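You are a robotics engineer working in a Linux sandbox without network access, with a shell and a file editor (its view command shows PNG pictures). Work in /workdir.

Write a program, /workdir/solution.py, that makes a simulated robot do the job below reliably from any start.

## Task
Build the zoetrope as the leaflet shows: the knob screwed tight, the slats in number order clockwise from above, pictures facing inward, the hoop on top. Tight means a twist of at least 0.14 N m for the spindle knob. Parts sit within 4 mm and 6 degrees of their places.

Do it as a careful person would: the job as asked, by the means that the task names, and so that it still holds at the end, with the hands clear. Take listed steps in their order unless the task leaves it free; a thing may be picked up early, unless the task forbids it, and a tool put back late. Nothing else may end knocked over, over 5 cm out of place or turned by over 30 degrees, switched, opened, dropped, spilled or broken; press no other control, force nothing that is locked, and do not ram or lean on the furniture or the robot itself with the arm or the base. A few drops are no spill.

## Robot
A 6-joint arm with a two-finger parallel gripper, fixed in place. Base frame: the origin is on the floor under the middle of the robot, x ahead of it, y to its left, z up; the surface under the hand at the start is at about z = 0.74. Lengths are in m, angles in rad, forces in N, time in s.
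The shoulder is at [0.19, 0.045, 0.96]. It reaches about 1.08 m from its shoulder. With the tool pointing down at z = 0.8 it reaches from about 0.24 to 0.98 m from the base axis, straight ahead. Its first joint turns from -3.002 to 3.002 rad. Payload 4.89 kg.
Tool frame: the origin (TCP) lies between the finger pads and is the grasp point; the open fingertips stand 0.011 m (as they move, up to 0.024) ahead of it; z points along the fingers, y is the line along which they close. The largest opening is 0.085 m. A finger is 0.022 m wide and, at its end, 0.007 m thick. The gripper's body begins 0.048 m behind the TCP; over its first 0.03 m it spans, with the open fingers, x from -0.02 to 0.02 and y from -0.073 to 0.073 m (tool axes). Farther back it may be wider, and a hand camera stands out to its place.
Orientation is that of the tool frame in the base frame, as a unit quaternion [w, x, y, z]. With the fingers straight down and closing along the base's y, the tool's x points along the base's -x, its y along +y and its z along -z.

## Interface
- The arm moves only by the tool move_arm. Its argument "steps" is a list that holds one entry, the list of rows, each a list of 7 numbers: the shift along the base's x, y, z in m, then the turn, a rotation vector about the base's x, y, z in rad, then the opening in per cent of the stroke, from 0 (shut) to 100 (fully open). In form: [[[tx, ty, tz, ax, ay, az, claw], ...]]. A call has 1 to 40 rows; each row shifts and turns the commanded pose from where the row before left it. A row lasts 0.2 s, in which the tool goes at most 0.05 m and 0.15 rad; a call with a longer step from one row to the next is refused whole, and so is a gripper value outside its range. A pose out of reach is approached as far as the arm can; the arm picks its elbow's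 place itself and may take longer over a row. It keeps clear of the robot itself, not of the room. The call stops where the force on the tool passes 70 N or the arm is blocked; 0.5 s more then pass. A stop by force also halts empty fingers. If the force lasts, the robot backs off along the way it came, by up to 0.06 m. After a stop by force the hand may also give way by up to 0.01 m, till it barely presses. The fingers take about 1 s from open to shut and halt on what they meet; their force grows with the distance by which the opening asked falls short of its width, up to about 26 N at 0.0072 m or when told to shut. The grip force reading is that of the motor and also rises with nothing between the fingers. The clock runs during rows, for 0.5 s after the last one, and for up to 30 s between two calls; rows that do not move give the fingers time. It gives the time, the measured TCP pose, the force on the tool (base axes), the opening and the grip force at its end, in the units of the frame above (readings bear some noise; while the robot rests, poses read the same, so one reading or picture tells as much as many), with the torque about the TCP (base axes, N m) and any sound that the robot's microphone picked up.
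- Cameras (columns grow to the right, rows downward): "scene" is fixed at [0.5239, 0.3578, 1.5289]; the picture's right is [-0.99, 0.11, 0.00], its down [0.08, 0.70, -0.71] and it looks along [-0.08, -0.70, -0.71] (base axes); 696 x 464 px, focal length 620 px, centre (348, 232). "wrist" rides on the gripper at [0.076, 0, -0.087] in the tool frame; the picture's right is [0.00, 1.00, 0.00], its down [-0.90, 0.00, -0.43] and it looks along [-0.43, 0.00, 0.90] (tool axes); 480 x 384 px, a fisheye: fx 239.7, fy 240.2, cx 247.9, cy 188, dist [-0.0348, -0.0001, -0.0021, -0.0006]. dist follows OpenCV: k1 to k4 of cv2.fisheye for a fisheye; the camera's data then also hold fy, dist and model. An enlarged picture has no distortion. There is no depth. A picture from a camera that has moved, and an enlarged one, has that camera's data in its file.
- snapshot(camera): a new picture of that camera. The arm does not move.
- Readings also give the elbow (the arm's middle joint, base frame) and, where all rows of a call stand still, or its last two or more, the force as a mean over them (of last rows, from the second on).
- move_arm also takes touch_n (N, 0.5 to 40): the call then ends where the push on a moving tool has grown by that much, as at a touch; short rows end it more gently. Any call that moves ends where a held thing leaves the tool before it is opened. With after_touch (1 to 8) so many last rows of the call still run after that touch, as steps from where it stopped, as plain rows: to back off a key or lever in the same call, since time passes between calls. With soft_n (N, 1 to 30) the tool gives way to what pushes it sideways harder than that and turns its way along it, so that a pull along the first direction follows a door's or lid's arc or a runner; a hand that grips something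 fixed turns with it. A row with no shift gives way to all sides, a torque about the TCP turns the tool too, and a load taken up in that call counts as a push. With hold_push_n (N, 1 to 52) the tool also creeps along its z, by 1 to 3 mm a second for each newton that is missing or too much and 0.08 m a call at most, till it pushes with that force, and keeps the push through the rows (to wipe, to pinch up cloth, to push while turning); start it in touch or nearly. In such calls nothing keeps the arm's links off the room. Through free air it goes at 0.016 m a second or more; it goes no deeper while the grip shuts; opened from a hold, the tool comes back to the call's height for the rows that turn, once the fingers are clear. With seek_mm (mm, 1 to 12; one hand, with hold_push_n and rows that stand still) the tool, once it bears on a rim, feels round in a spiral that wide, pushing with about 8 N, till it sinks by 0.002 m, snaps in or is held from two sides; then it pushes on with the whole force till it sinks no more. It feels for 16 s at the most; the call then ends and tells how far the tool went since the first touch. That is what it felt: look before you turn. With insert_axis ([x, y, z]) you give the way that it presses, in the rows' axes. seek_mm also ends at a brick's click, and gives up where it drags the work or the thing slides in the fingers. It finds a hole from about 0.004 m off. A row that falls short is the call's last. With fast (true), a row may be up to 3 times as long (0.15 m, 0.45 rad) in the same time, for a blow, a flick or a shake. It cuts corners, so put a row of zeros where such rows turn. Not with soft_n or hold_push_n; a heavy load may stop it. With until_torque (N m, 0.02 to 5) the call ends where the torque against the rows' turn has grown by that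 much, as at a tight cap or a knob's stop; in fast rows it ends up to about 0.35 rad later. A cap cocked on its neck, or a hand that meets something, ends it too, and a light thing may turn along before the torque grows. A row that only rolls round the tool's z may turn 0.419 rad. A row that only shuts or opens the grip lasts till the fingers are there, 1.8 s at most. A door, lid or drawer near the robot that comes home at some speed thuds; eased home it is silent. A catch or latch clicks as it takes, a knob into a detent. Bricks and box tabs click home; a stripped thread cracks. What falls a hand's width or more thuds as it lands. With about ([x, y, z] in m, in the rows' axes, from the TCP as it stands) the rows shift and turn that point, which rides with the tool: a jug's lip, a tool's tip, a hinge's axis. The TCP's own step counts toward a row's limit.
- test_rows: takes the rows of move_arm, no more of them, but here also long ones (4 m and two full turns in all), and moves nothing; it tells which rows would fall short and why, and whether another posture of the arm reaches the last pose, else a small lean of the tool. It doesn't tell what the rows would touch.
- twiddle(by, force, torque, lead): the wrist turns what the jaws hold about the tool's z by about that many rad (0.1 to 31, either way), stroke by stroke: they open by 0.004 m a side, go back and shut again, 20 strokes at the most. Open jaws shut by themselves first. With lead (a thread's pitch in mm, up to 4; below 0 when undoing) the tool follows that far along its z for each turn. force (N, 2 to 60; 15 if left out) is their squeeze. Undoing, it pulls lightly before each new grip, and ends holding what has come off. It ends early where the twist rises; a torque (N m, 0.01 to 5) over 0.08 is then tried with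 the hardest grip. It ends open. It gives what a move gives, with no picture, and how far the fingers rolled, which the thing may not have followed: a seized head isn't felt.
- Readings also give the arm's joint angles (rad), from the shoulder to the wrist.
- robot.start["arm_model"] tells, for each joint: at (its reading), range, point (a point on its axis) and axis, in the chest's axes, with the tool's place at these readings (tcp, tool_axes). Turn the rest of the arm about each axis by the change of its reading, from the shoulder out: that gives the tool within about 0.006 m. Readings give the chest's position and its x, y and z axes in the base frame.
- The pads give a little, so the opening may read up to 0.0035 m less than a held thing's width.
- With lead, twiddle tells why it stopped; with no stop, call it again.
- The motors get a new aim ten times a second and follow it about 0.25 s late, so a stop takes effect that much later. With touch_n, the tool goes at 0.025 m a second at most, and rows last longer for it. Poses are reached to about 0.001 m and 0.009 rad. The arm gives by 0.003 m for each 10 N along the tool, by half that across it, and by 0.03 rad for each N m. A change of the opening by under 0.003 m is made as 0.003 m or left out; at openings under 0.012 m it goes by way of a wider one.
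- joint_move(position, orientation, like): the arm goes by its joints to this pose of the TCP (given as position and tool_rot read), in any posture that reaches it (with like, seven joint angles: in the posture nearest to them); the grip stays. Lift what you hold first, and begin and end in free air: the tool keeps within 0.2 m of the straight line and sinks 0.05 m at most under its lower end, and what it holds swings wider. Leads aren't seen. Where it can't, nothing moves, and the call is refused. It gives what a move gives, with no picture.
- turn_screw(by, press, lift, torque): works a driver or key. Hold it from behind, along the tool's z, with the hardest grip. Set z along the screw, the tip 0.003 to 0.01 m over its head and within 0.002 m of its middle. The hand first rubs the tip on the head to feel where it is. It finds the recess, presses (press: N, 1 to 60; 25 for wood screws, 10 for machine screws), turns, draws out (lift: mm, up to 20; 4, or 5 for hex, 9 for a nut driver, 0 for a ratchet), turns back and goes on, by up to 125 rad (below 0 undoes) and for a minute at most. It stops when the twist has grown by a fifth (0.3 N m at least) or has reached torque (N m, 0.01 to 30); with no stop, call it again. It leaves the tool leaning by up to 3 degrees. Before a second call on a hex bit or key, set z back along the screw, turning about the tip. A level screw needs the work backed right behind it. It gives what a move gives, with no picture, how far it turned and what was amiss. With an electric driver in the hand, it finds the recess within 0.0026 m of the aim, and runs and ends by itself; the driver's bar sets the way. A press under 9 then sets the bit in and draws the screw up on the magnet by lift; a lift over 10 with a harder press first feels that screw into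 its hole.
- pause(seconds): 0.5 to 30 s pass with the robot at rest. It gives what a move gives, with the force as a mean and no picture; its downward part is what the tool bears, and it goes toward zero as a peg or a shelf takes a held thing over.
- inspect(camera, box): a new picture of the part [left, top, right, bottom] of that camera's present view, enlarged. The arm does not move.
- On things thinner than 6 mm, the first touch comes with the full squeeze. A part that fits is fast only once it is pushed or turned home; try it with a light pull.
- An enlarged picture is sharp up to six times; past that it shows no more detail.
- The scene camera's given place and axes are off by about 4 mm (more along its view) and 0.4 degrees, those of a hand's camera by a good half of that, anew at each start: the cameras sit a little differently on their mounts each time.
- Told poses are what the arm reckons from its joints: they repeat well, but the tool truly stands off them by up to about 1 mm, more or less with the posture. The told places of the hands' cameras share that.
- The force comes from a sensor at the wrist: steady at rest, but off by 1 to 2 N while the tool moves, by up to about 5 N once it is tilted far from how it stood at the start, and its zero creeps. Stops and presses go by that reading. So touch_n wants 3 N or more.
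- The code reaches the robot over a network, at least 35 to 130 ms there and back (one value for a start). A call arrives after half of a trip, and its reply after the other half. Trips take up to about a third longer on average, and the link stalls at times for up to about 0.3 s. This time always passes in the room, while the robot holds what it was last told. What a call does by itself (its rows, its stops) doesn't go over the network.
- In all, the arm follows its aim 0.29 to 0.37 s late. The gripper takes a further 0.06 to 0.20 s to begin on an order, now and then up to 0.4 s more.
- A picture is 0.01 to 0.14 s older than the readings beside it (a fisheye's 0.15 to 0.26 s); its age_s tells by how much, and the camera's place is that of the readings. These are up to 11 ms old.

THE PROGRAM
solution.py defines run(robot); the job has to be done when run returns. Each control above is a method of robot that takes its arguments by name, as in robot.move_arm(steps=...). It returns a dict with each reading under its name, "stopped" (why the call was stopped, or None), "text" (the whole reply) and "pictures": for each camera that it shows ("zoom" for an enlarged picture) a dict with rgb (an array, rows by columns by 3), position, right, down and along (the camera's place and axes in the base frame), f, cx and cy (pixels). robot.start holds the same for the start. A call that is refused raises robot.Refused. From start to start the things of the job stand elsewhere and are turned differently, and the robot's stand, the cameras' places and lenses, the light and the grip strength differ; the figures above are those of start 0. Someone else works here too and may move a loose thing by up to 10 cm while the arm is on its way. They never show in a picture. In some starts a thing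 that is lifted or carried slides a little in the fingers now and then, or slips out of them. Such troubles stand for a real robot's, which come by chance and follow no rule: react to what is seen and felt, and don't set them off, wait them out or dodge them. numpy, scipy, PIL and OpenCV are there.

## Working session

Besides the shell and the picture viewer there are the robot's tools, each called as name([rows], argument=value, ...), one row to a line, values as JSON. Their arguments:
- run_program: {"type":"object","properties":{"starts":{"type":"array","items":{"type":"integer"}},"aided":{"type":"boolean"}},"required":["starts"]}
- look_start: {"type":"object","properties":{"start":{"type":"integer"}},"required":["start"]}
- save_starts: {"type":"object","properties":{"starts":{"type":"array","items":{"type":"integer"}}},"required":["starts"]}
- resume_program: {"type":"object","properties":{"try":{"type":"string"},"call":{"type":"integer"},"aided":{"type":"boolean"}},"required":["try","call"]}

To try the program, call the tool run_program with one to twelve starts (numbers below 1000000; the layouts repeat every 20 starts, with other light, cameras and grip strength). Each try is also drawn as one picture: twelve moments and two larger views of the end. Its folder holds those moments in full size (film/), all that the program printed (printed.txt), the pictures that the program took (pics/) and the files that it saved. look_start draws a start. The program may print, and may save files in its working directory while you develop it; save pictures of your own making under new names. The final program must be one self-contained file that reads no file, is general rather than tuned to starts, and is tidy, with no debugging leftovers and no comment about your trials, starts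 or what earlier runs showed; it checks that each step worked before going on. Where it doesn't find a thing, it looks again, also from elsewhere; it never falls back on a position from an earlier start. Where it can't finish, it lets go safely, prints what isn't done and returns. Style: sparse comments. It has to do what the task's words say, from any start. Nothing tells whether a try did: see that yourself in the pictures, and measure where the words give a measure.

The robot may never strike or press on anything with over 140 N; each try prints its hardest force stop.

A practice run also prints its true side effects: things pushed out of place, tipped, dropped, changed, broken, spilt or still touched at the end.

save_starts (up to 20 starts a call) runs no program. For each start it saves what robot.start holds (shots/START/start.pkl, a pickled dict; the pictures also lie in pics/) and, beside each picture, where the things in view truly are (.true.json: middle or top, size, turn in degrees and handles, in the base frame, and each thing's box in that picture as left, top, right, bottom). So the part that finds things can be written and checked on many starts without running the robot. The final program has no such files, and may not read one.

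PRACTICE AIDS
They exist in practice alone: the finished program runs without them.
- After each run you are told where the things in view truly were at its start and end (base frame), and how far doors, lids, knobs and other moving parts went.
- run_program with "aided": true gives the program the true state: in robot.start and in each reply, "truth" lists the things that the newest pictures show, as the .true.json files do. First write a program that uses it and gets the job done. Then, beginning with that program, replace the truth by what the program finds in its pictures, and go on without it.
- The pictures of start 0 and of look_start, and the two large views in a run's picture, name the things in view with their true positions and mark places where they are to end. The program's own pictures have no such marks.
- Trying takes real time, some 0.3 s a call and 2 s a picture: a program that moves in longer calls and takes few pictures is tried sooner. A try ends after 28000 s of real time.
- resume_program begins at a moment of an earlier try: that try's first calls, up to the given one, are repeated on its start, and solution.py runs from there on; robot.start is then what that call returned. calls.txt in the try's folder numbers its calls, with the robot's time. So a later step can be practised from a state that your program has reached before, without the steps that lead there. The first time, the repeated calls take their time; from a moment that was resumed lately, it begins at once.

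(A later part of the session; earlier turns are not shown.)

```bash
cd /workdir && cat src/vision.py
```

```text
# Outlines are (points, tangents, seen); seen from the camera, a shape lies left of its tangents.

def circle(centre, radius, axis=UP, n=48):
    outward = heading(np.arange(n) * 2 * np.pi / n) @ turn(swing(UP, axis)).T
    return centre + radius * outward, np.cross(axis, outward), np.ones(n, bool)


def line(a, b, n):
    return a + np.outer((np.arange(n) + 0.5) / n, b - a), np.tile(unit(b - a), (n, 1)), np.ones(n, bool)


def box(centre, long, short, n=7):
    """A rectangle from its half sides, less its corners."""
    sides = [line(centre + s * (-0.85 * long - short), centre + s * (0.85 * long - short), n) for s in (1, -1)]
    ends = [line(centre + s * (long - 0.7 * short), centre + s * (long + 0.7 * short), 2) for s in (1, -1)]
    return join(*sides, *ends)


def join(*outlines):
    return tuple(np.concatenate(part) for part in zip(*outlines))


def where(outline, seen):
    return outline[0], outline[1], outline[2] & seen


def normals_in(view, points, tangents):
    at = view.pixel(points)
    along = unit(view.pixel(points + 1e-4 * tangents) - at)
    return at, along[..., ::-1] * [-1, 1]


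def trace(view, outline, reach, shade):
    """The strongest edge across each point of an outline; shade is the change of colour outward."""
    at, normals = normals_in(view, *outline[:2])
    steps = np.arange(-reach - 1, reach + 1.01, 0.5)
    profile = view.sample(at[:, None] + normals[:, None] * steps[:, None])
    slope = profile[:, 2:] - profile[:, :-2]
    slope = np.linalg.norm(slope, axis=-1) / np.sqrt(3) if shade is None else slope @ shade
    peak, rows = np.argmax(slope[:, 1:-1], 1) + 1, np.arange(len(at))
    before, top, after = (slope[rows, peak + k] for k in (-1, 0, 1))
    offset = steps[peak + 1] + np.clip(0.25 * (before - after) / np.minimum(before - 2 * top + after, -1e-6), -0.5, 0.5)
    seen = outline[2] & view.inside(at, reach + 2)
    return at + normals * offset[:, None], normals, seen, seen & (top > 2.5)


def fit(views, model, guess, spread, reaches, shade=None):
    """Fits model(x, view), an outline, to the edges; gives x and the share of it that is found."""
    guess = np.array(guess, float)
    x, stiffness = guess.copy(), (0.5 / np.asarray(spread, float)) ** 2
    for reach in reaches:
        traces = [trace(view, model(x, view), reach, shade) for view in views]
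        seen, clear = (np.concatenate([t[k] for t in traces]) for k in (2, 3))

        def misses(y):
            outlines = [model(y, view)[0] for view in views]
            return np.concatenate([((v.pixel(o) - t[0]) * t[1]).sum(1) for v, o, t in zip(views, outlines, traces)])

        first = misses(x)
        slopes = np.stack([(misses(x + d) - first) / 1e-6 for d in 1e-6 * np.eye(len(x))], 1)
        miss = first
        for scale in np.geomspace(reach, max(0.5, reach / 5), 8):
            weighted = slopes.T * clear / (1 + (miss / scale) ** 2)
            step = -np.linalg.solve(weighted @ slopes + np.diag(stiffness), weighted @ first + stiffness * (x - guess))
            miss = first + slopes @ step
        x += step
    return x, float(np.sum(clear & (np.abs(miss) < 1)) / max(seen.sum(), 0.3 * len(seen)))


def search(views, model, reach, step):
    """Slides model(view), an outline, about in the level; gives its best agreement with the edges, and the shift."""
    g = np.arange(-round(reach / step), round(reach / step) + 1) * step
    shifts = np.stack(np.meshgrid(g, g, [0.0]), -1).reshape(-1, 3)
    scores = 0
    for view in views:
        points, tangents, seen = model(view)
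        x, y = normals_in(view, points[seen], tangents[seen])[1].T
        blur = max(1, round(0.5 * step * view.f / np.linalg.norm(points.mean(0) - view.p)))
        pixels = view.pixel(points[seen] + shifts[:, None])
        agreement = (view.sample(pixels, view.grain(blur)) * np.column_stack([x * x - y * y, 2 * x * y])).sum(-1)
        scores = scores + (agreement * view.inside(pixels)).mean(1) / len(views)
    return float(scores.max()), shifts[scores.argmax()]


def tipped(x):
    return turn([x[0], x[1], 0.0])[:, 2]


def ring_outline(kind, centre, axis, eye):
    sight = unit(eye - centre)
    axis = axis if sight @ axis > 0 else -axis
    top, foot = centre + kind.upper * axis, centre + kind.lower * axis
    open_face = sight @ axis > 0.2
    face, hole, rim = circle(top, kind.face, axis, 40), circle(top, kind.hole, axis, 24), circle(foot, kind.radius, axis, 32)
    side = kind.radius * unit(np.cross(axis, sight))
    n = round(kind.height / 0.003)
    steep = np.linalg.norm(np.cross(axis, sight)) * kind.height > 0.005
    return join(where(face, open_face | ((face[0] - top) @ sight > 0)), where(hole, open_face),
                where(rim, (rim[0] - foot) @ sight > 0.15 * kind.radius),
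                *[where(line(foot + s * side, top + s * side, n), steep) for s in (1, -1)])


def rest_height(kind, axis):
    """How high the middle of a ring stands over its lowest point."""
    return kind.height / 2 * abs(axis[2]) + kind.radius * np.hypot(axis[0], axis[1])


def fit_ring(views, kind, centre, axis, spread, reaches=(6, 4, 3, 2, 2)):
    """Middle, axis and share found; the radii may give a little, as the bevels shine or not."""
    frame = turn(swing(UP, axis))

    def model(x, view):
        return ring_outline(kind._replace(face=x[5], hole=x[6]), x[:3], frame @ tipped(x[3:]), view.p)

    x, share = fit(views, model, [*centre, 0, 0, kind.face, kind.hole], [*spread, 5e-5, 5e-5], reaches)
    alike = abs(x[5] - kind.face) < 0.0007 and abs(x[6] - kind.hole) < 0.0009
    return x[:3], frame @ tipped(x[3:]), share * alike


def find_ring(views, kind, near, reach=0.008):
    """The pose of a ring that stands, leans or lies about there: middle, axis, share of it found."""
    poses = [(TABLE, UP), (MAT, UP)]
    for tilt, n in ((0.3, 8), (0.6, 12)):
        poses += [(TABLE, np.cos(tilt) * UP + np.sin(tilt) * way) for way in heading(np.arange(n) * 2 * np.pi / n)]
    poses += [(floor, way) for floor in (TABLE, MAT) for way in heading(np.arange(16) * np.pi / 16)]
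    tried = []
    for floor, axis in poses:
        centre = at_height(near, floor + rest_height(kind, axis))
        score, shift = search(views, lambda view: ring_outline(kind, centre, axis, view.p), reach, 0.001)
        tried.append((score, centre + shift, axis))
    tried.sort(key=lambda t: -t[0])
    fits = [fit_ring(views, kind, centre, axis, [0.003] * 3 + [0.1] * 2) for _, centre, axis in tried[:6]]
    centre, axis, share = max(fits, key=lambda f: f[2])
    return centre, axis * np.sign(axis[2] + 1e-9), share


def fit_circle(view, centre, axis, radius, spread, reaches):
    """The rim of a red thing: middle, axis and share found."""
    frame = turn(swing(UP, axis))
    x, share = fit([view], lambda x, _: circle(x[:3], radius, frame @ tipped(x[3:]), 90), [*centre, 0, 0], spread, reaches, LESS_RED)
    return x[:3], frame @ tipped(x[3:]), share


def slot_outline(angle):
    return box(SLOT_CIRCLE * heading(angle), SLOT_LONG / 2 * heading(angle + np.pi / 2), -SLOT_WIDE / 2 * heading(angle))


SLOTS = join(*[slot_outline(-k * np.pi / 6) for k in range(12)])
FIXED = 1e-7
BRIGHTER = np.ones(3) / 3
LESS_RED = np.array([-1.0, 0.5, 0.5])


def drum_outline(centre, yaw, axis=UP):
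    R = turn(swing(UP, axis)) @ turn(yaw * UP)
    return centre + SLOTS[0] @ R.T, SLOTS[1] @ R.T, SLOTS[2]


def find_drum(view, near, reach=0.012, axis=UP, seen=lambda yaw: True, spread=(0.005, 0.005, 0.005, 0.02, 0.02)):
    """The middle of the drum floor's face, its axis, the direction of one slot, and the share found."""
    tried = [(*search([view], lambda _: where(drum_outline(near, yaw, axis), seen(yaw)), reach, 0.002), yaw)
             for yaw in np.arange(12) * np.pi / 72]
    _, shift, yaw = max(tried, key=lambda t: t[0])
    frame, shown = turn(swing(UP, axis)), seen(yaw)
    x, share = fit([view], lambda x, _: where(drum_outline(x[:3], x[5], frame @ tipped(x[3:])), shown),
                   [*near + shift, 0, 0, yaw], [*spread, 0.05], (7, 4, 3, 2), BRIGHTER)
    return x[:3], frame @ tipped(x[3:]), x[5], share


def calibrate(views, centre, yaw):
    """The hand camera's offset on its mount, from views of the drum floor from several sides."""
    def model(x, view):
        view.correct(x[:6])
        return drum_outline(x[6:9], x[9], tipped(x[10:]))

    x, share = fit(views, model, [0] * 6 + [*centre, yaw, 0, 0], [0.002] * 3 + [0.004] * 3 + [0.005] * 3 + [0.05, 0.01, 0.01],
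                   (12, 8, 5, 3, 2, 2), BRIGHTER)
    return x[:6], x[6:9], share


def tones(colours):
    """Logarithms of brightness, of red over green and of green over blue."""
    red, green, blue = np.moveaxis(np.log(np.asarray(colours, np.float32) + 15), -1, 0)
    return np.stack([(red + green + blue) / 3, red - green, green - blue], -1)


def redness(tone):
    return tone[..., 1] - np.maximum(tone[..., 2], 0)


def woodness(tone):
    return np.minimum(tone[..., 1] + tone[..., 2], 2 * tone[..., 2])


def find_round(view, centre, half, shade, rims):
    """Likely places of a big round thing, best first; rims pairs each radius with the shade's rise inward."""
    res, gap = 0.004, 0.009
    colours, valid, points = view.plan(at_height(centre, 0.757), half, res)
    field, score = np.where(valid, shade(tones(colours)), np.nan).astype(np.float32), 0
    for radius, rise in rims:
        for way in heading(np.arange(24) * np.pi / 12):
            inner, outer = (cv2.warpAffine(field, np.column_stack([np.eye(2), -way[:2] * r / res]), field.shape,
                                           borderValue=np.nan) for r in (radius - gap, radius + gap))
            score = score + np.nan_to_num(np.clip((inner - outer) / rise, -1, 1)) / (24 * len(rims))
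    score = cv2.GaussianBlur(score, (0, 0), 1.2)
    peaks = (score == cv2.dilate(score, np.ones((15, 15)))) & (score > 0.45)
    return list(points[peaks][np.argsort(-score[peaks])])


def disc(outer, inner=0.0):
    g = np.arange(-int(outer), int(outer) + 1)
    r = np.hypot(*np.meshgrid(g, g))
    kernel = ((r <= outer) & (r >= inner)).astype(np.float32)
    return kernel / kernel.sum()


class Plan:
    """What lies about on the table, seen from above; grounds are the tones of the table and the mats."""

    def __init__(self, view, grounds, centre, half, res=0.002):
        colours, self.valid, self.points = view.plan(centre, half, res)
        self.valid &= view.pixel(self.points)[..., 1] < view.centre[1] + CLEAR_OF_FINGERS * view.f
        self.res, self.tone = res, tones(colours)
        self.lighter = self.tone[..., 0] - tones(cv2.medianBlur(colours.astype(np.uint8), 2 * round(0.035 / res) + 1))[..., 0]
        away = np.stack([np.linalg.norm((self.tone - g) * [0.08, 1, 1], axis=-1) + 0.5 * np.maximum(self.tone[..., 0] - g[0] - 0.2, 0)
                         for g in grounds])
        self.mat = (away[1] < away[0]) * 1.0
        self.odd = np.clip(np.maximum(away.min(0) / 0.04, np.abs(self.lighter) / 0.25) - 1, 0, 1).astype(np.float32) * self.valid
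        self.table = grounds[0]

    def at(self, field, points):
        cells = np.round((points[..., :2] - self.points[0, 0, :2]) / self.res).astype(int)
        inside = np.all((cells >= 0) & (cells < len(field)), -1)
        cells = np.clip(cells, 0, len(field) - 1)
        return field[cells[..., 1], cells[..., 0]] * inside

    def bulky(self):
        """Points, 2 cm apart, that large things cover."""
        kernel, stride = disc(0.04 / self.res), round(0.02 / self.res)
        odd, valid = (cv2.filter2D(np.float32(f), -1, kernel, borderType=cv2.BORDER_CONSTANT) for f in (self.odd, self.valid))
        return self.points[::stride, ::stride][((odd > 0.55 * valid) & self.valid)[::stride, ::stride]]

    def spots(self):
        """Small things that lie free: for each its place and how unlike each kind of ring it looks."""
        kernel = np.pad(disc(6), 9) - disc(15, 11)
        score = cv2.GaussianBlur(cv2.filter2D(self.odd, -1, kernel), (0, 0), 1.5)
        whole = cv2.erode(self.valid * 1.0, np.ones((17, 17))) > 0
        found = []
        for i in zip(*np.nonzero((score == cv2.dilate(score, np.ones((17, 17)))) & (score > 0.35) & whole)):
            distance = np.linalg.norm(self.points - self.points[i], axis=-1)
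            own = (distance < 0.013) & (self.odd > 0.5)
            size = self.res * np.sqrt(self.odd[distance < 0.021].sum() / np.pi)
            looks = np.array([size, np.median(self.lighter[own]), *(np.median(self.tone[own], 0) - self.table)[1:]])
            doubt = (max(0.0, 0.7 - score[i]) / 0.1) ** 2
            found.append((self.points[i], {kind: doubt + (((looks - usual) / spread) ** 2).sum() for kind, (usual, spread) in LOOKS.items()}))
        return found


# Radius, lightness and two tones against the table's: what is usual and by how much it varies.
LOOKS = {COLUMN: ([0.019, 0.0, 0.26, 0.24], [0.002, 0.5, 0.08, 0.08]),
         COLLAR: ([0.014, 0.0, 0.2, 0.4], [0.002, 0.5, 0.1, 0.18]),
         BEARING: ([0.014, 0.0, 0.12, -0.04], [0.002, 0.5, 0.06, 0.06]),
         KNOB: ([0.016, -0.7, 0.13, -0.06], [0.002, 0.2, 0.06, 0.06])}


def ground_tones(base_view, base, drum_view, drum):
    table = np.median(tones(base_view.sample(base_view.pixel(circle(base, 0.095)[0]))), 0)
    beside = tones(drum_view.sample(drum_view.pixel(np.vstack([circle(drum, r)[0] for r in (0.105, 0.125)]))))
    other = np.linalg.norm((beside - table)[:, 1:], axis=1) > 0.06
    return table, np.median(beside[other] if other.mean() > 0.15 else beside, 0)


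def slat_axes(facing, lean=0.0):
    """Across a slat, out of its picture, and up."""
    across = heading(facing - np.pi / 2)
    return turn(across * lean) @ np.column_stack([across, heading(facing), UP])


def face_outline(foot, axes):
    """The border of a slat's picture, and the line where the slat leaves the rack."""
    a, b, c, d, e, f = foot + np.array([[-0.016, 0.002, 0.03], [-0.016, 0.002, 0.082], [0.016, 0.002, 0.082], [0.016, 0.002, 0.03],
                                        [-0.015, 0.0023, SLOT_DEEP], [0.015, 0.0023, SLOT_DEEP]]) @ axes.T
    return join(line(a, b, 6), line(b, c, 6), line(c, d, 6), line(e, f, 4))


def rack_place(centre, facing, place):
    return centre + slat_axes(facing) @ [0.045 * (place % 6 - 2.5), 0.0275 - 0.055 * (place // 6), 0]


def rough_rack(plan):
    """How well a rack shows, its middle and the way that it faces, toward the robot."""
    field = plan.odd * (redness(plan.tone) < 0.3) * np.clip((plan.table[0] + 0.1 - plan.tone[..., 0]) / 0.3, 0.3, 1)
    field = cv2.resize(field.astype(np.float32), None, fx=1 / 3, fy=1 / 3, interpolation=cv2.INTER_AREA)
    g = np.arange(-32, 33) * 3 * plan.res
    grid, best = np.stack([*np.meshgrid(g, g), np.zeros((65, 65))], -1), (-1,)
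    for facing in np.arange(48) * np.pi / 48:
        x, y, _ = np.moveaxis(np.abs(grid @ slat_axes(facing)), -1, 0)
        inner, outer = (x < 0.135) & (y < 0.045), (x < 0.165) & (y < 0.085)
        rim = outer & ~inner
        score = cv2.filter2D(field, -1, inner / inner.sum() - rim / rim.sum(), borderType=cv2.BORDER_CONSTANT)
        row, column = np.unravel_index(score.argmax(), score.shape)
        if score.max() > best[0]:
            best = score.max(), plan.points[3 * row + 1, 3 * column + 1], facing
    score, centre, facing = best
    return score, at_height(centre, MAT), facing + np.pi * (heading(facing) @ centre > 0)


def rack_outline(centre, facing, places, leans):
    return join(*[face_outline(rack_place(centre, facing, i), slat_axes(facing, lean)) for i, lean in zip(places, leans)])


def search_rack(view, centre, facing, places):
    tried = [(*search([view], lambda _: rack_outline(centre, facing + d, places, [0] * 12), 0.033, 0.003), facing + d)
             for d in np.arange(-7, 8) * 0.025]
    _, shift, facing = max(tried, key=lambda t: t[0])
    return centre + shift, facing


def fit_rack(view, centre, facing, places):
    """The rack's middle and facing, and for each of these places the slat's foot, axes and share found."""
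    n = len(places)
    x, _ = fit([view], lambda x, _: rack_outline(at_height(x, MAT), x[2], places, x[3:]), [*centre[:2], facing] + [0] * n,
               [0.003, 0.003, 0.0005 * n] + [0.02] * n, (9, 6, 4, 3, 2), -BRIGHTER)
    centre, facing, slats = at_height(x, MAT), x[2], {}
    across = slat_axes(facing)[:, 0]
    for place, lean in zip(places, x[3:]):
        foot = rack_place(centre, facing, place)
        y, share = fit([view], lambda y, _: face_outline(foot + y[0] * across, slat_axes(facing, y[1])),
                       [0, lean], [0.001, 0.01], (3, 2), -BRIGHTER)
        slats[place] = foot + y[0] * across, slat_axes(facing, y[1]), share
    return centre, facing, slats


def numeral(number):
    """A number as the slats show it, at 2 pixels a millimetre."""
    digits = []
    for digit in str(number):
        cells = np.array([[c == "#" for c in row.split()[int(digit)]] for row in DIGITS], np.float32)
        digits.append(cv2.resize(cells, (17, 25), interpolation=cv2.INTER_LINEAR))
    text = np.hstack([np.pad(d, ((3, 3), (1, 1))) for d in digits])
    margin = (46 - text.shape[1]) // 2
    return cv2.GaussianBlur(np.pad(text, ((0, 0), (margin, 46 - text.shape[1] - margin))), (0, 0), 1.6)


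DIGITS = """
.####. ..##.. .####. .####. ...##. ###### .####. ###### .####. .####.
##..## ####.. ##..## ##..## ..###. ##.... ##..#. ....## ##..## ##..##
##..## ..##.. ....## ....## .#.##. ##.... ##.... ...##. ##..## ##..##
##..## ..##.. ...##. ..###. .#.##. #####. #####. ...##. .####. ##..##
##..## ..##.. ..##.. ...##. #..##. ....## ##..## ..##.. .####. .#####
##..## ..##.. .##... ....## ###### ....## ##..## ..##.. ##..## ....##
##..## ..##.. ##.... ##..## ...##. ##..## ##..## .##... ##..## .#..##
.####. ###### ###### .####. ...##. .####. .####. .##... .####. .####.
""".strip().splitlines()


def number_scores(view, foot, axes):
    """How well the print on a slat matches each of the numbers 1 to 12."""
    x, z = np.meshgrid(np.arange(0.0135, -0.0136, -0.0005), np.arange(0.079, 0.056, -0.0005))
    ink = -view.sample(view.pixel(foot + np.stack([x, np.full_like(x, 0.002), z], -1) @ axes.T)).mean(-1)
    ink, *numerals = [a - cv2.GaussianBlur(a, (0, 0), 4) for a in [ink] + [numeral(n) for n in range(1, 13)]]
    return np.array([cv2.matchTemplate(ink, n, cv2.TM_CCOEFF_NORMED).max() for n in numerals])


def hidden(points, eye, boxes):
    """Which points lie behind any of these boxes, each a middle, axes and half sides."""
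    behind = np.zeros(len(points), bool)
    for middle, axes, half in boxes:
        start, way = (points - middle) @ axes, (eye - points) @ axes + 1e-12
        enter, leave = np.sort([(-half - start) / way, (half - start) / way], 0)
        behind |= np.maximum(enter.max(1), 0) < np.minimum(leave.min(1), 1)
    return behind


def slat_box(foot, axes):
    return foot + SLAT[2] / 2 * axes[:, 2], axes, SLAT / 2


def slot_place(centre, yaw, slot):
    """The foot and the axes of a slat that stands in this slot, counted clockwise."""
    angle = yaw - slot * np.pi / 6
    return centre + SLOT_CIRCLE * heading(angle) - SLOT_DEEP * UP, slat_axes(angle + np.pi)


def sight_slots(view, centre, yaw, filled, boxes):
    """Follows the drum as it fills: its middle, the direction of slot 0, and the share found."""
    def seen(yaw):
        standing = [slat_box(*slot_place(centre, yaw, k)) for k in range(filled)]
        return ~hidden(drum_outline(centre, yaw)[0], view.p, standing + boxes)

    def nearest(angle):
        return yaw + wrap(12 * (angle - yaw)) / 12

    def aligned(angle):
        return np.roll(seen(nearest(angle)).reshape(12, -1), round((angle - nearest(angle)) * 6 / np.pi), 0).ravel()

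    middle, _, angle, share = find_drum(view, centre, 0.0, UP, aligned, (0.001, 0.001, 0.0003, 0.002, 0.002))
    turns = nearest(angle) + np.arange(12) * np.pi / 6
    agreement = [np.sum(trace(view, drum_outline(middle, t), 1.5, BRIGHTER)[3] == seen(t)) for t in turns]
    best = int(np.argmax(agreement))
    note('phase', agreement[0], sorted(agreement[1:])[-1])  #DEV
    return middle, turns[best if agreement[best] > agreement[0] + 12 else 0], share


def edge_outline(foot, axes, eye):
    """The narrow side of a held slat that is toward the eye: its flanks, its lower end and its upper end."""
    side = np.sign((eye - foot) @ axes[:, 0])
    a, b, c, d, e, f = foot + side * SLAT[0] / 2 * axes[:, 0] + np.array(
        [[0, y * side * SLAT[1] / 2, z] for y, z in ((-1, 0), (1, 0), (1, 0.055), (-1, 0.055), (1, SLAT[2]), (-1, SLAT[2]))]) @ axes.T
    return join(line(b, c, 14), line(d, a, 14)), line(0.8 * a + 0.2 * b, 0.2 * a + 0.8 * b, 4), line(0.8 * e + 0.2 * f, 0.2 * e + 0.8 * f, 4)


def fit_held_slat(view, foot, axes):
    """A slat in the fingers, which may have slid or turned in its own plane: foot, axes and share found."""
    hold = np.array([0, 0, SLAT[2] - 0.012])

    def pose(x):
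        turned = axes @ turn([x[3], x[4], 0])
        return foot + axes @ (hold + x[:3]) - turned @ hold, turned

    spread = [0.001, 0.0005, 0.002, 0.01, 0.03]
    x, _ = fit([view], lambda x, _: edge_outline(*pose(x), view.p)[0], np.zeros(5), [FIXED, 0.0005, FIXED, 0.01, FIXED], (8, 4, 2), BRIGHTER)
    x, _ = fit([view], lambda x, _: edge_outline(*pose(x), view.p)[1], x, [0.001, FIXED, 0.002, FIXED, 0.03], (50, 4), BRIGHTER)
    x, share = fit([view], lambda x, _: join(*edge_outline(*pose(x), view.p)[:2]), x, spread, (3, 2), BRIGHTER)
    note('held', np.round(x * 1e3, 2), round(share, 2))  #DEV
    return *pose(x), share


def fit_standing_slat(view, foot, axes):
    """How far a slat's top stands over its due height, and the share of it found."""
    def model(x, _):
        return box(foot + axes @ [0, x[0], SLAT[2] + x[1]], SLAT[0] / 2 * axes[:, 0], SLAT[1] / 2 * axes[:, 1])

    x, share = fit([view], model, [0, 0], [0.002, 0.003], (16, 6, 3, 2), BRIGHTER)
    note('stands', np.round(x * 1e3, 2), round(share, 2))  #DEV
    return x[1], share
```

```bash
cd /workdir && sed -n 1,330p src/job.py
```

```text
# Points on the hand, its camera and the wrist, in the tool frame.
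HAND = np.array([[x, s * y, z] for s in (1, -1) for x, y, z in (
    (0, 0.025, 0.01), (0.015, 0.05, -0.02), (-0.015, 0.05, -0.02), (0.02, 0.073, -0.05), (-0.02, 0.073, -0.05), (-0.04, 0.02, -0.08),
    (0.07, 0.025, -0.06), (0.11, 0.025, -0.07), (0.04, 0.04, -0.18), (-0.04, 0.04, -0.18), (0.06, 0.04, -0.26), (-0.06, 0.04, -0.26))])
ROUND_ABOUT = np.vstack([np.zeros(3), around(np.zeros(3), 0.0015)[::2], around(np.zeros(3), 0.003)])
SURVEY, OVER_ALL, OVER_SPINDLE, CLOSE_UP = 1.15, 1.06, 0.95, 0.87
TWIST = 0.2

Spot = namedtuple("Spot", "place costs")


class Job:
    def __init__(self, robot):
        self.robot, self.arm = robot, Arm(robot)
        self.fix = np.zeros(6)
        self.base = self.drum = self.hoop = self.rack = self.grounds = self.taken = None
        self.spots, self.tall = [], np.zeros((0, 3))
        self.filled = 0

    # Moving and looking

    def crowding(self, p, R):
        """How deep the hand would be in the things that stand about; each counts as an upright cylinder."""
        things = [[*spot.place[:2], 0.02, 0.78] for spot in self.spots] + [[*point[:2], 0.03, 1.02] for point in self.tall]
        things += [[*self.base[:2], 0.025, SPINDLE_TIP + 0.01], [*self.drum[:2], DRUM_RADIUS + 0.015, self.drum[2] + 0.02],
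                   [0, 0, 9, MAT + 0.005]]
        things, points = np.array(things), (p + HAND @ R.T)[:, None]
        inside = things[:, 2] - np.linalg.norm(points[..., :2] - things[:, :2], axis=-1)
        return np.clip(np.minimum(inside, things[:, 3] - points[..., 2]), 0, 0.03).max(1).sum() / 0.03

    def move(self, *poses, **options):
        if not self.arm.go(*poses, **options):
            raise Trouble(self.arm.reply["stopped"] or "the arm fell short")

    def route(self, p, R, height):
        """Up, across and down to the pose, round the robot's body if need be; None if there is no way."""
        start, turned = self.arm.aim
        if any(self.crowding(at_height(start + s * (p - start), height), R) > 0.1 for s in np.linspace(0.1, 0.9, 9)):
            height = max(height, OVER_ALL if apart(start, p) > 0.05 else 0)
        first, last = at_height(start, max(start[2], height)), at_height(p, max(p[2], height))
        sweep = wrap(bearing_of(last) - bearing_of(first))

        def corner(share, like):
            back = turn((share - 1) * sweep * UP)
            return at_height(apart(like, [0, 0]) * heading(bearing_of(first) + share * sweep), max(first[2], last[2])), back @ R

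        for corners in ([], [corner(0.5, first), corner(1, first)], [corner(0, last), corner(0.5, last)]):
            poses = [(first, turned)] * int(first[2] > start[2]) + corners + [(last, R)] * int(last[2] > p[2]) + [(p, R)]
            if self.arm.reaches(*poses):
                return poses

    def travel(self, p, R, height=OVER_SPINDLE, **options):
        poses = self.route(p, R, height)
        if poses is None:
            raise Trouble("the arm finds no way there")
        self.move(*poses, **{"step": 0.048 if self.taken else 0.08, **options})

    def look(self, *points):
        return View(hand_picture(self.arm, np.vstack(points)), self.fix)

    def overlook(self, place, radius, height=SURVEY):
        """A picture of a place, from as nearly above it as the arm gets."""
        yaw = bearing_of(place)
        for shift in (0, 0.06, 0.12, 0.2, 0.3, 0.45):
            p = at_height(place + shift * unit(self.base - place), height)
            R = down(yaw, -np.arctan2(max(0, (place - p) @ heading(yaw)), height - place[2] + 0.1))
            poses = self.route(p, R, OVER_SPINDLE)
            if poses:
                self.move(*poses, step=0.08, rest=2)
                return self.look(around(place, radius))
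        raise Trouble("the arm cannot look there")

    def tiles(self, near):
        """Places to look at, starting near this one."""
        along, out = unit(self.side * [1, 1, 0]), unit(np.cross(self.side, UP))
        out *= np.sign(out @ self.base)
        grid = [self.base + (0.03 + 0.33 * i) * along + (0.07 + 0.25 * j) * out for i in range(-1, 3) for j in range(-1, 2)]
        return sorted((at_height(p, MAT + 0.004) for p in grid if 0.3 < apart(p, [0, 0]) < 1), key=lambda p: apart(p, near))

    # Gripping

    def take(self, p, R, opening, width, height=OVER_SPINDLE):
        arm = self.arm
        self.travel(p - 0.035 * R[:, 2], R, height, opening=opening)
        if not arm.feel(p, R, 5) and np.linalg.norm(arm.p - p) > 0.003:
            raise Trouble("the fingers met something")
        arm.grip(0)
        self.taken = p, R, opening
        note('grip', arm.width, np.round((arm.p - p) * 1e3, 1), np.round(arm.force, 1))  #DEV
        if abs(arm.width - width + 0.0005) > min(0.003, width / 2):
            raise Trouble("the fingers did not close on it as they should")
        self.held_width = arm.width
        gripped = arm.p, arm.R
        self.move((p + 0.02 * UP, R), step=0.007)
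        return gripped

    def check_held(self):
        if self.arm.width < max(0.002, self.held_width - 0.004):
            raise Trouble("it has left the fingers")

    def lower(self, p, R, nudges, slack, force=5):
        """Lowers what is held to the pose; where it is stopped on the way, lifts it and tries beside."""
        arm = self.arm
        for nudge in nudges:
            if nudge.any():
                self.move((at_height(arm.aim[0], arm.p[2] + 0.009), R), (at_height(p + nudge, arm.p[2] + 0.009), R), step=0.005)
            done = arm.feel(p + nudge, R, force) or arm.p[2] < p[2] + slack
            note('lower', np.round(nudge * 1e3, 1), np.round((arm.p - p) * 1e3, 1), np.round(arm.force, 1), done)  #DEV
            self.check_held()
            if done:
                return
        raise Trouble("it does not go home")

    def release(self, rise):
        arm = self.arm
        arm.grip(self.taken[2])
        self.taken = None
        self.move((arm.aim[0] + rise * UP, arm.aim[1]), step=0.02, rest=2)

    def let_go(self):
        """Puts what is still held back where it was, and lifts the hand clear."""
        arm = self.arm
        if self.taken and arm.width > 0.002 and np.linalg.norm(arm.p - self.taken[0]) > 0.01:
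            p, R, _ = self.taken
            poses = self.route(p + 0.02 * UP, R, OVER_ALL) or self.route(p + 0.02 * UP, R, OVER_SPINDLE)
            if poses and arm.go(*poses):
                arm.feel(p, R, 4)
        if self.taken:
            arm.grip(self.taken[2])
        self.taken = None
        arm.go((at_height(arm.p, max(arm.p[2], OVER_SPINDLE)), arm.R), step=0.03)

    # Finding things

    def find_large(self, view, near, half):
        """The base, the drum floor and the hoop, as far as this picture shows them."""
        bases = find_round(view, near, half, redness, [(BASE_RADIUS, 0.3)])
        hoops = find_round(view, near, half, redness, [(0.086, 0.3), (0.063, -0.3)])
        drums = [find_drum(view, at_height(p, MAT + DRUM_THICK), 0.02) for p in find_round(view, near, half, woodness, [(DRUM_RADIUS, 0.2)])[:6]]
        return bases[:1], [drum[0] for drum in drums if drum[3] > 0.6][:1], hoops[:1]

    def get_bearings(self):
        arm, ahead = self.arm, np.array([0.35, -0.2, TABLE])
        found = self.find_large(View(self.robot.snapshot(camera="scene")["pictures"]["scene"]), ahead, 0.8)
        for way in (-0.2, -0.8, -1.4, 0.4):
            if all(found):
                break
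            self.base = self.drum = at_height(0.5 * heading(way), TABLE)
            for view in (self.overlook(at_height(0.65 * heading(way), TABLE), 0.35),
                         View(self.robot.snapshot(camera="scene")["pictures"]["scene"])):
                found = [old or new for old, new in zip(found, self.find_large(view, ahead, 0.8))]
        if not all(found):
            raise Trouble("the base, the drum floor and the hoop are not all to be seen")
        self.base, self.drum, self.hoop = (f[0] for f in found)
        self.side = self.drum - self.base
        arm.claw = 50.0
        tiles = [self.tiles(p)[0] for p in (self.base, self.base + 0.36 * unit(self.side))]
        views = [self.overlook(tile, 0.26) for tile in tiles]
        self.grounds = ground_tones(views[0], at_height(self.base, TABLE), views[1], at_height(self.drum, MAT))
        for tile, view in zip(tiles, views):
            self.survey(tile, view)
        self.calibrate()

    def sight_drum(self):
        """Finds the loose drum floor from close above: its middle, axis and a slot's direction."""
        for tile in [None, self.drum] + self.tiles(self.drum):
            if tile is not None:
                drums = self.find_large(self.overlook(tile, 0.26), tile, 0.3)[1]
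                if not drums:
                    continue
                self.drum = drums[0]
            *pose, share = find_drum(self.overlook(self.drum, 0.1, self.drum[2] + 0.13), self.drum, 0.016)
            note('drum', pose, share)  #DEV
            if share > 0.6:
                self.drum = pose[0]
                return pose
        raise Trouble("the drum floor is not to be seen")

    def calibrate(self):
        """Finds how the hand camera sits on its mount, from the drum floor's slots and the base's rim."""
        self.fix = np.zeros(6)
        centre, _, yaw = self.sight_drum()
        views = []
        for side, height in ((0, 0.25), (1, 0.11), (0, 0.08), (-1, 0.11)):
            way = bearing_of(centre) + 1.3 * side
            self.move((centre + height * UP - 0.03 * side * heading(way + np.pi / 2), down(way)), rest=2)
            views.append(self.look(around(centre, 0.1)))
        fix, centre, share = calibrate(views, centre, yaw)
        if share < 0.7:
            raise Trouble("the views of the drum floor do not agree")
        self.fix = fix
        view = self.overlook(self.base, 0.095, OVER_SPINDLE)
        rim = at_height(self.base, BASE_RIM)
        rim += search([view], lambda _: circle(rim, BASE_RADIUS), 0.02, 0.002)[1]
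        rim, _, share = fit_circle(view, rim, UP, BASE_RADIUS, [0.005, 0.005, 0.008, FIXED, FIXED], (12, 6, 3, 2))
        if share < 0.5:
            raise Trouble("the base's rim is not clear")
        self.fix[:3] += CAMERA_AXES.T @ [0, 0, rim[2] - BASE_RIM]
        self.drum = centre + (BASE_RIM - rim[2]) * UP
        view.correct(self.fix)
        tip = at_height(rim, SPINDLE_TIP)
        tip += search([view], lambda _: circle(tip, 0.003, n=24), 0.001, 0.00025)[1]
        self.base = at_height((rim + tip) / 2, BASE_RIM)
        note('tip - rim', np.round((tip - rim)[:2] * 1e3, 2))  #DEV
        note('fix', np.round(self.fix, 5), self.base, self.drum, share)  #DEV

    def survey(self, place, view=None):
        """Notes the small things and the tall things round a place."""
        plan = Plan(view or self.overlook(place, 0.26), self.grounds, place, 0.34)

        seen = cv2.erode(plan.valid * 1.0, np.ones((17, 17)))
        tall = [p for p in plan.bulky() if apart(p, self.base) > 0.11 and min(apart(p, self.drum), apart(p, self.hoop)) > 0.13]
        self.tall = np.vstack([self.tall[plan.at(seen, self.tall) == 0], *tall])
        spots = [Spot(p, costs) for p, costs in plan.spots() if min(costs.values()) < 16 and apart(p, self.base) > 0.08
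                 and apart(p, self.drum) > 0.09 and all(apart(p, point) > 0.025 for point in tall)]
        self.spots = [spot for spot in self.spots if not plan.at(seen, spot.place)] + spots
        note('spots', [(np.round(s.place[:2], 3).tolist(), np.round(list(s.costs.values())).astype(int).tolist()) for s in self.spots if min(s.costs.values()) < 14], len(self.tall))  #DEV

    def examine(self, place):
        """Looks at a small thing from two sides: its kind, middle and axis, and the two views."""
        p, yaws = at_height(place, CLOSE_UP), bearing_of(place) + 0.3 * np.arange(-9, 9)
        costs = np.array([self.crowding(p, down(yaw)) + 0.02 * abs(yaw - bearing_of(place)) for yaw in yaws])
        first = np.argmin(np.convolve(costs, np.ones(5), "valid"))
        self.travel(p, down(yaws[first]), opening=0.045, rest=2)
        views = [self.look(around(place, 0.055))]
        self.move((p, down(yaws[first + 4])), rest=2)
        views.append(self.look(around(place, 0.055)))
        fits = {kind: find_ring(views, kind, place, 0.012) for kind in LOOKS}
        kind = max(fits, key=lambda k: fits[k][2])
        centre, axis, share = fits[kind]
        note('examine', np.round([f[2] for f in fits.values()], 2), np.round(centre, 4), np.round(axis, 2))  #DEV
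        if axis[2] > np.cos(0.1):
            centre, axis = at_height(centre, min((TABLE, MAT), key=lambda z: abs(z + kind.height / 2 - centre[2])) + kind.height / 2), UP
        return kind if share > 0.4 else None, centre, axis, views

    def find(self, kind):
        def doubt(spot):
            return min(spot.costs[kind], spot.costs.get(None, min(spot.costs.values()) + 8))

        known = sorted(self.spots, key=doubt)[:1]
        near = known[0].place if known and doubt(known[0]) < 10 else self.drum
        for tile in [None, near] + self.tiles(near):
            if tile is not None:
                self.survey(tile)
            likely = [spot for spot in self.spots if doubt(spot) < (10 if tile is None else 16)]
            for spot in sorted(likely, key=lambda s: max(doubt(s), 7) + apart(s.place, self.base))[:3]:
                self.spots = [other for other in self.spots if other is not spot]
                found, centre, axis, views = self.examine(spot.place)
                if found is kind:
                    return centre, axis, views
                if found:
                    self.spots.append(Spot(centre, {k: 0 if k is found else 99 for k in [*LOOKS, None]}))
        raise Trouble("it is not to be seen")

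    # The spindle

    def choose_grasp(self, kind, centre, axis, views):
        """The pose that takes a ring most nearly along its axis with room for the fingers and the hand."""
        floor = centre[2] - rest_height(kind, axis)
        plans = [Plan(view, self.grounds, at_height(centre, floor + 0.004), 0.05, 0.001) for view in views]
        odd = np.minimum(plans[0].odd, plans[1].odd)
        if axis[2] > 0.99 and floor < MAT - 0.004 and kind is not COLUMN:
            odd = np.maximum(odd, plans[0].mat * plans[1].mat)
        pads = np.array([[x, s * (kind.radius + y), 0] for s in (1, -1) for x in np.arange(-12, 13, 2) * 0.001 for y in np.arange(3, 16, 2) * 0.001])
        ends = [axis, -axis] if axis[2] < 0.3 else [axis]
        if axis[2] > 0.999:
            poses = [(axis, down(yaw)) for yaw in np.arange(36) * np.pi / 18]
        else:
            poses = [(end, down(bearing_of(axis) + flip, lean)) for end in ends for flip in (0, np.pi) for lean in np.arange(-0.55, 1.0, 0.05)]
        options = []
        for end, R in poses:
            lean, left = np.arcsin(R[2, 0]), np.arctan2(end @ R[:, 0], -end @ R[:, 2])
            depth = min(kind.depth if abs(left) < 0.3 else 0.005, (centre[2] - floor - 0.001 - 0.011 * abs(np.sin(lean))) / np.cos(lean))
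            p = centre - (fingertip(2 * kind.radius) - depth) * R[:, 2]
            cost = 3 * self.crowding(p, R) + 20 * plans[0].at(odd, centre + pads @ R.T).mean() * (kind is not COLUMN or axis[2] < 0.9)
            if -0.7 < left < 1.2:
                options.append((cost + 2 * abs(left) + 0.03 * abs(self.arm.wrist(p, R)), p, R, end))
        for cost, p, R, end in sorted(options, key=lambda o: o[0]):
            if self.arm.reaches((at_height(p, CLOSE_UP), R), (p, R)):
                note('grasp', round(cost, 2), 'yaw', round(yaw_and_tilt(R)[0], 2), 'lean', round(np.arcsin(R[2, 0]), 2), 'crowd', round(self.crowding(p, R), 2))  #DEV
                return p, R, end
        raise Trouble("there is no way to grip it")

    def over_spindle(self, grip, yaw, height):
        """The pose that holds a thing upright on the spindle's line; grip is its lowest middle and its axis in the tool frame."""
        R = down(yaw, np.arctan2(grip[1][0], -grip[1][2]))
        R = turn(swing(R @ grip[1], UP)) @ R
        return at_height(self.base, height) - R @ grip[0], R

    def carry_over(self, grip, height, seat):
        """Brings what is held over the spindle, turned the way that leaves the hand most room."""
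        def cost(yaw):
            p, R = self.over_spindle(grip, yaw, seat)
            return self.crowding(p, R) + 0.2 * abs(self.arm.wrist(p, R)) + 0.1 * abs(self.arm.wrist(p, R) - self.arm.joints[-1])

        for yaw in sorted(np.arange(24) * np.pi / 12, key=cost):
            p, R = self.over_spindle(grip, yaw, height)
            poses = self.route(p, R, p[2])
            if poses and self.arm.reaches(*poses, self.over_spindle(grip, yaw, seat)):
                self.move(*poses, rest=2)
                self.check_held()
                return yaw
        raise Trouble("the arm cannot bring it over the spindle")

    def in_hand(self, point, axis, pose=None):
        p, R = pose or (self.arm.p, self.arm.R)
        return (point - p) @ R, axis @ R

    def in_room(self, grip):
        return self.arm.p + self.arm.R @ grip[0], self.arm.R @ grip[1]

    def thread(self, grip, yaw, seat, slack):
        """Slides what is held down the spindle, as far as the palm lets it."""
        self.move(self.over_spindle(grip, yaw, SPINDLE_TIP + 0.005))
        lean = np.arccos(-grip[1][2])
        room = min(0.075, 0.047 / np.cos(lean)) - grip[0] @ grip[1]
        self.lower(*self.over_spindle(grip, yaw, max(seat + 0.0005, SPINDLE_TIP - room)), ROUND_ABOUT, slack)

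    def fetch_ring(self, kind, seat):
        """Takes a ring and slides it onto the spindle; the fingers still hold it."""
        centre, axis, views = self.find(kind)
        p, R, axis = self.choose_grasp(kind, centre, axis, views)
        self.spots.append(Spot(centre, {k: 0 if k is kind else 99 for k in [*LOOKS, None]}))
        gripped = self.take(p, R, 2 * kind.radius + 0.009, 2 * kind.radius, CLOSE_UP)
        foot, axis = self.in_hand(centre - kind.height / 2 * axis, axis, gripped)
        grip = foot * [1, 0, 1], unit(axis * [1, 0, 1])
        yaw = self.carry_over(grip, SPINDLE_TIP + 0.02, seat)
        foot, axis = self.in_room(grip)
```

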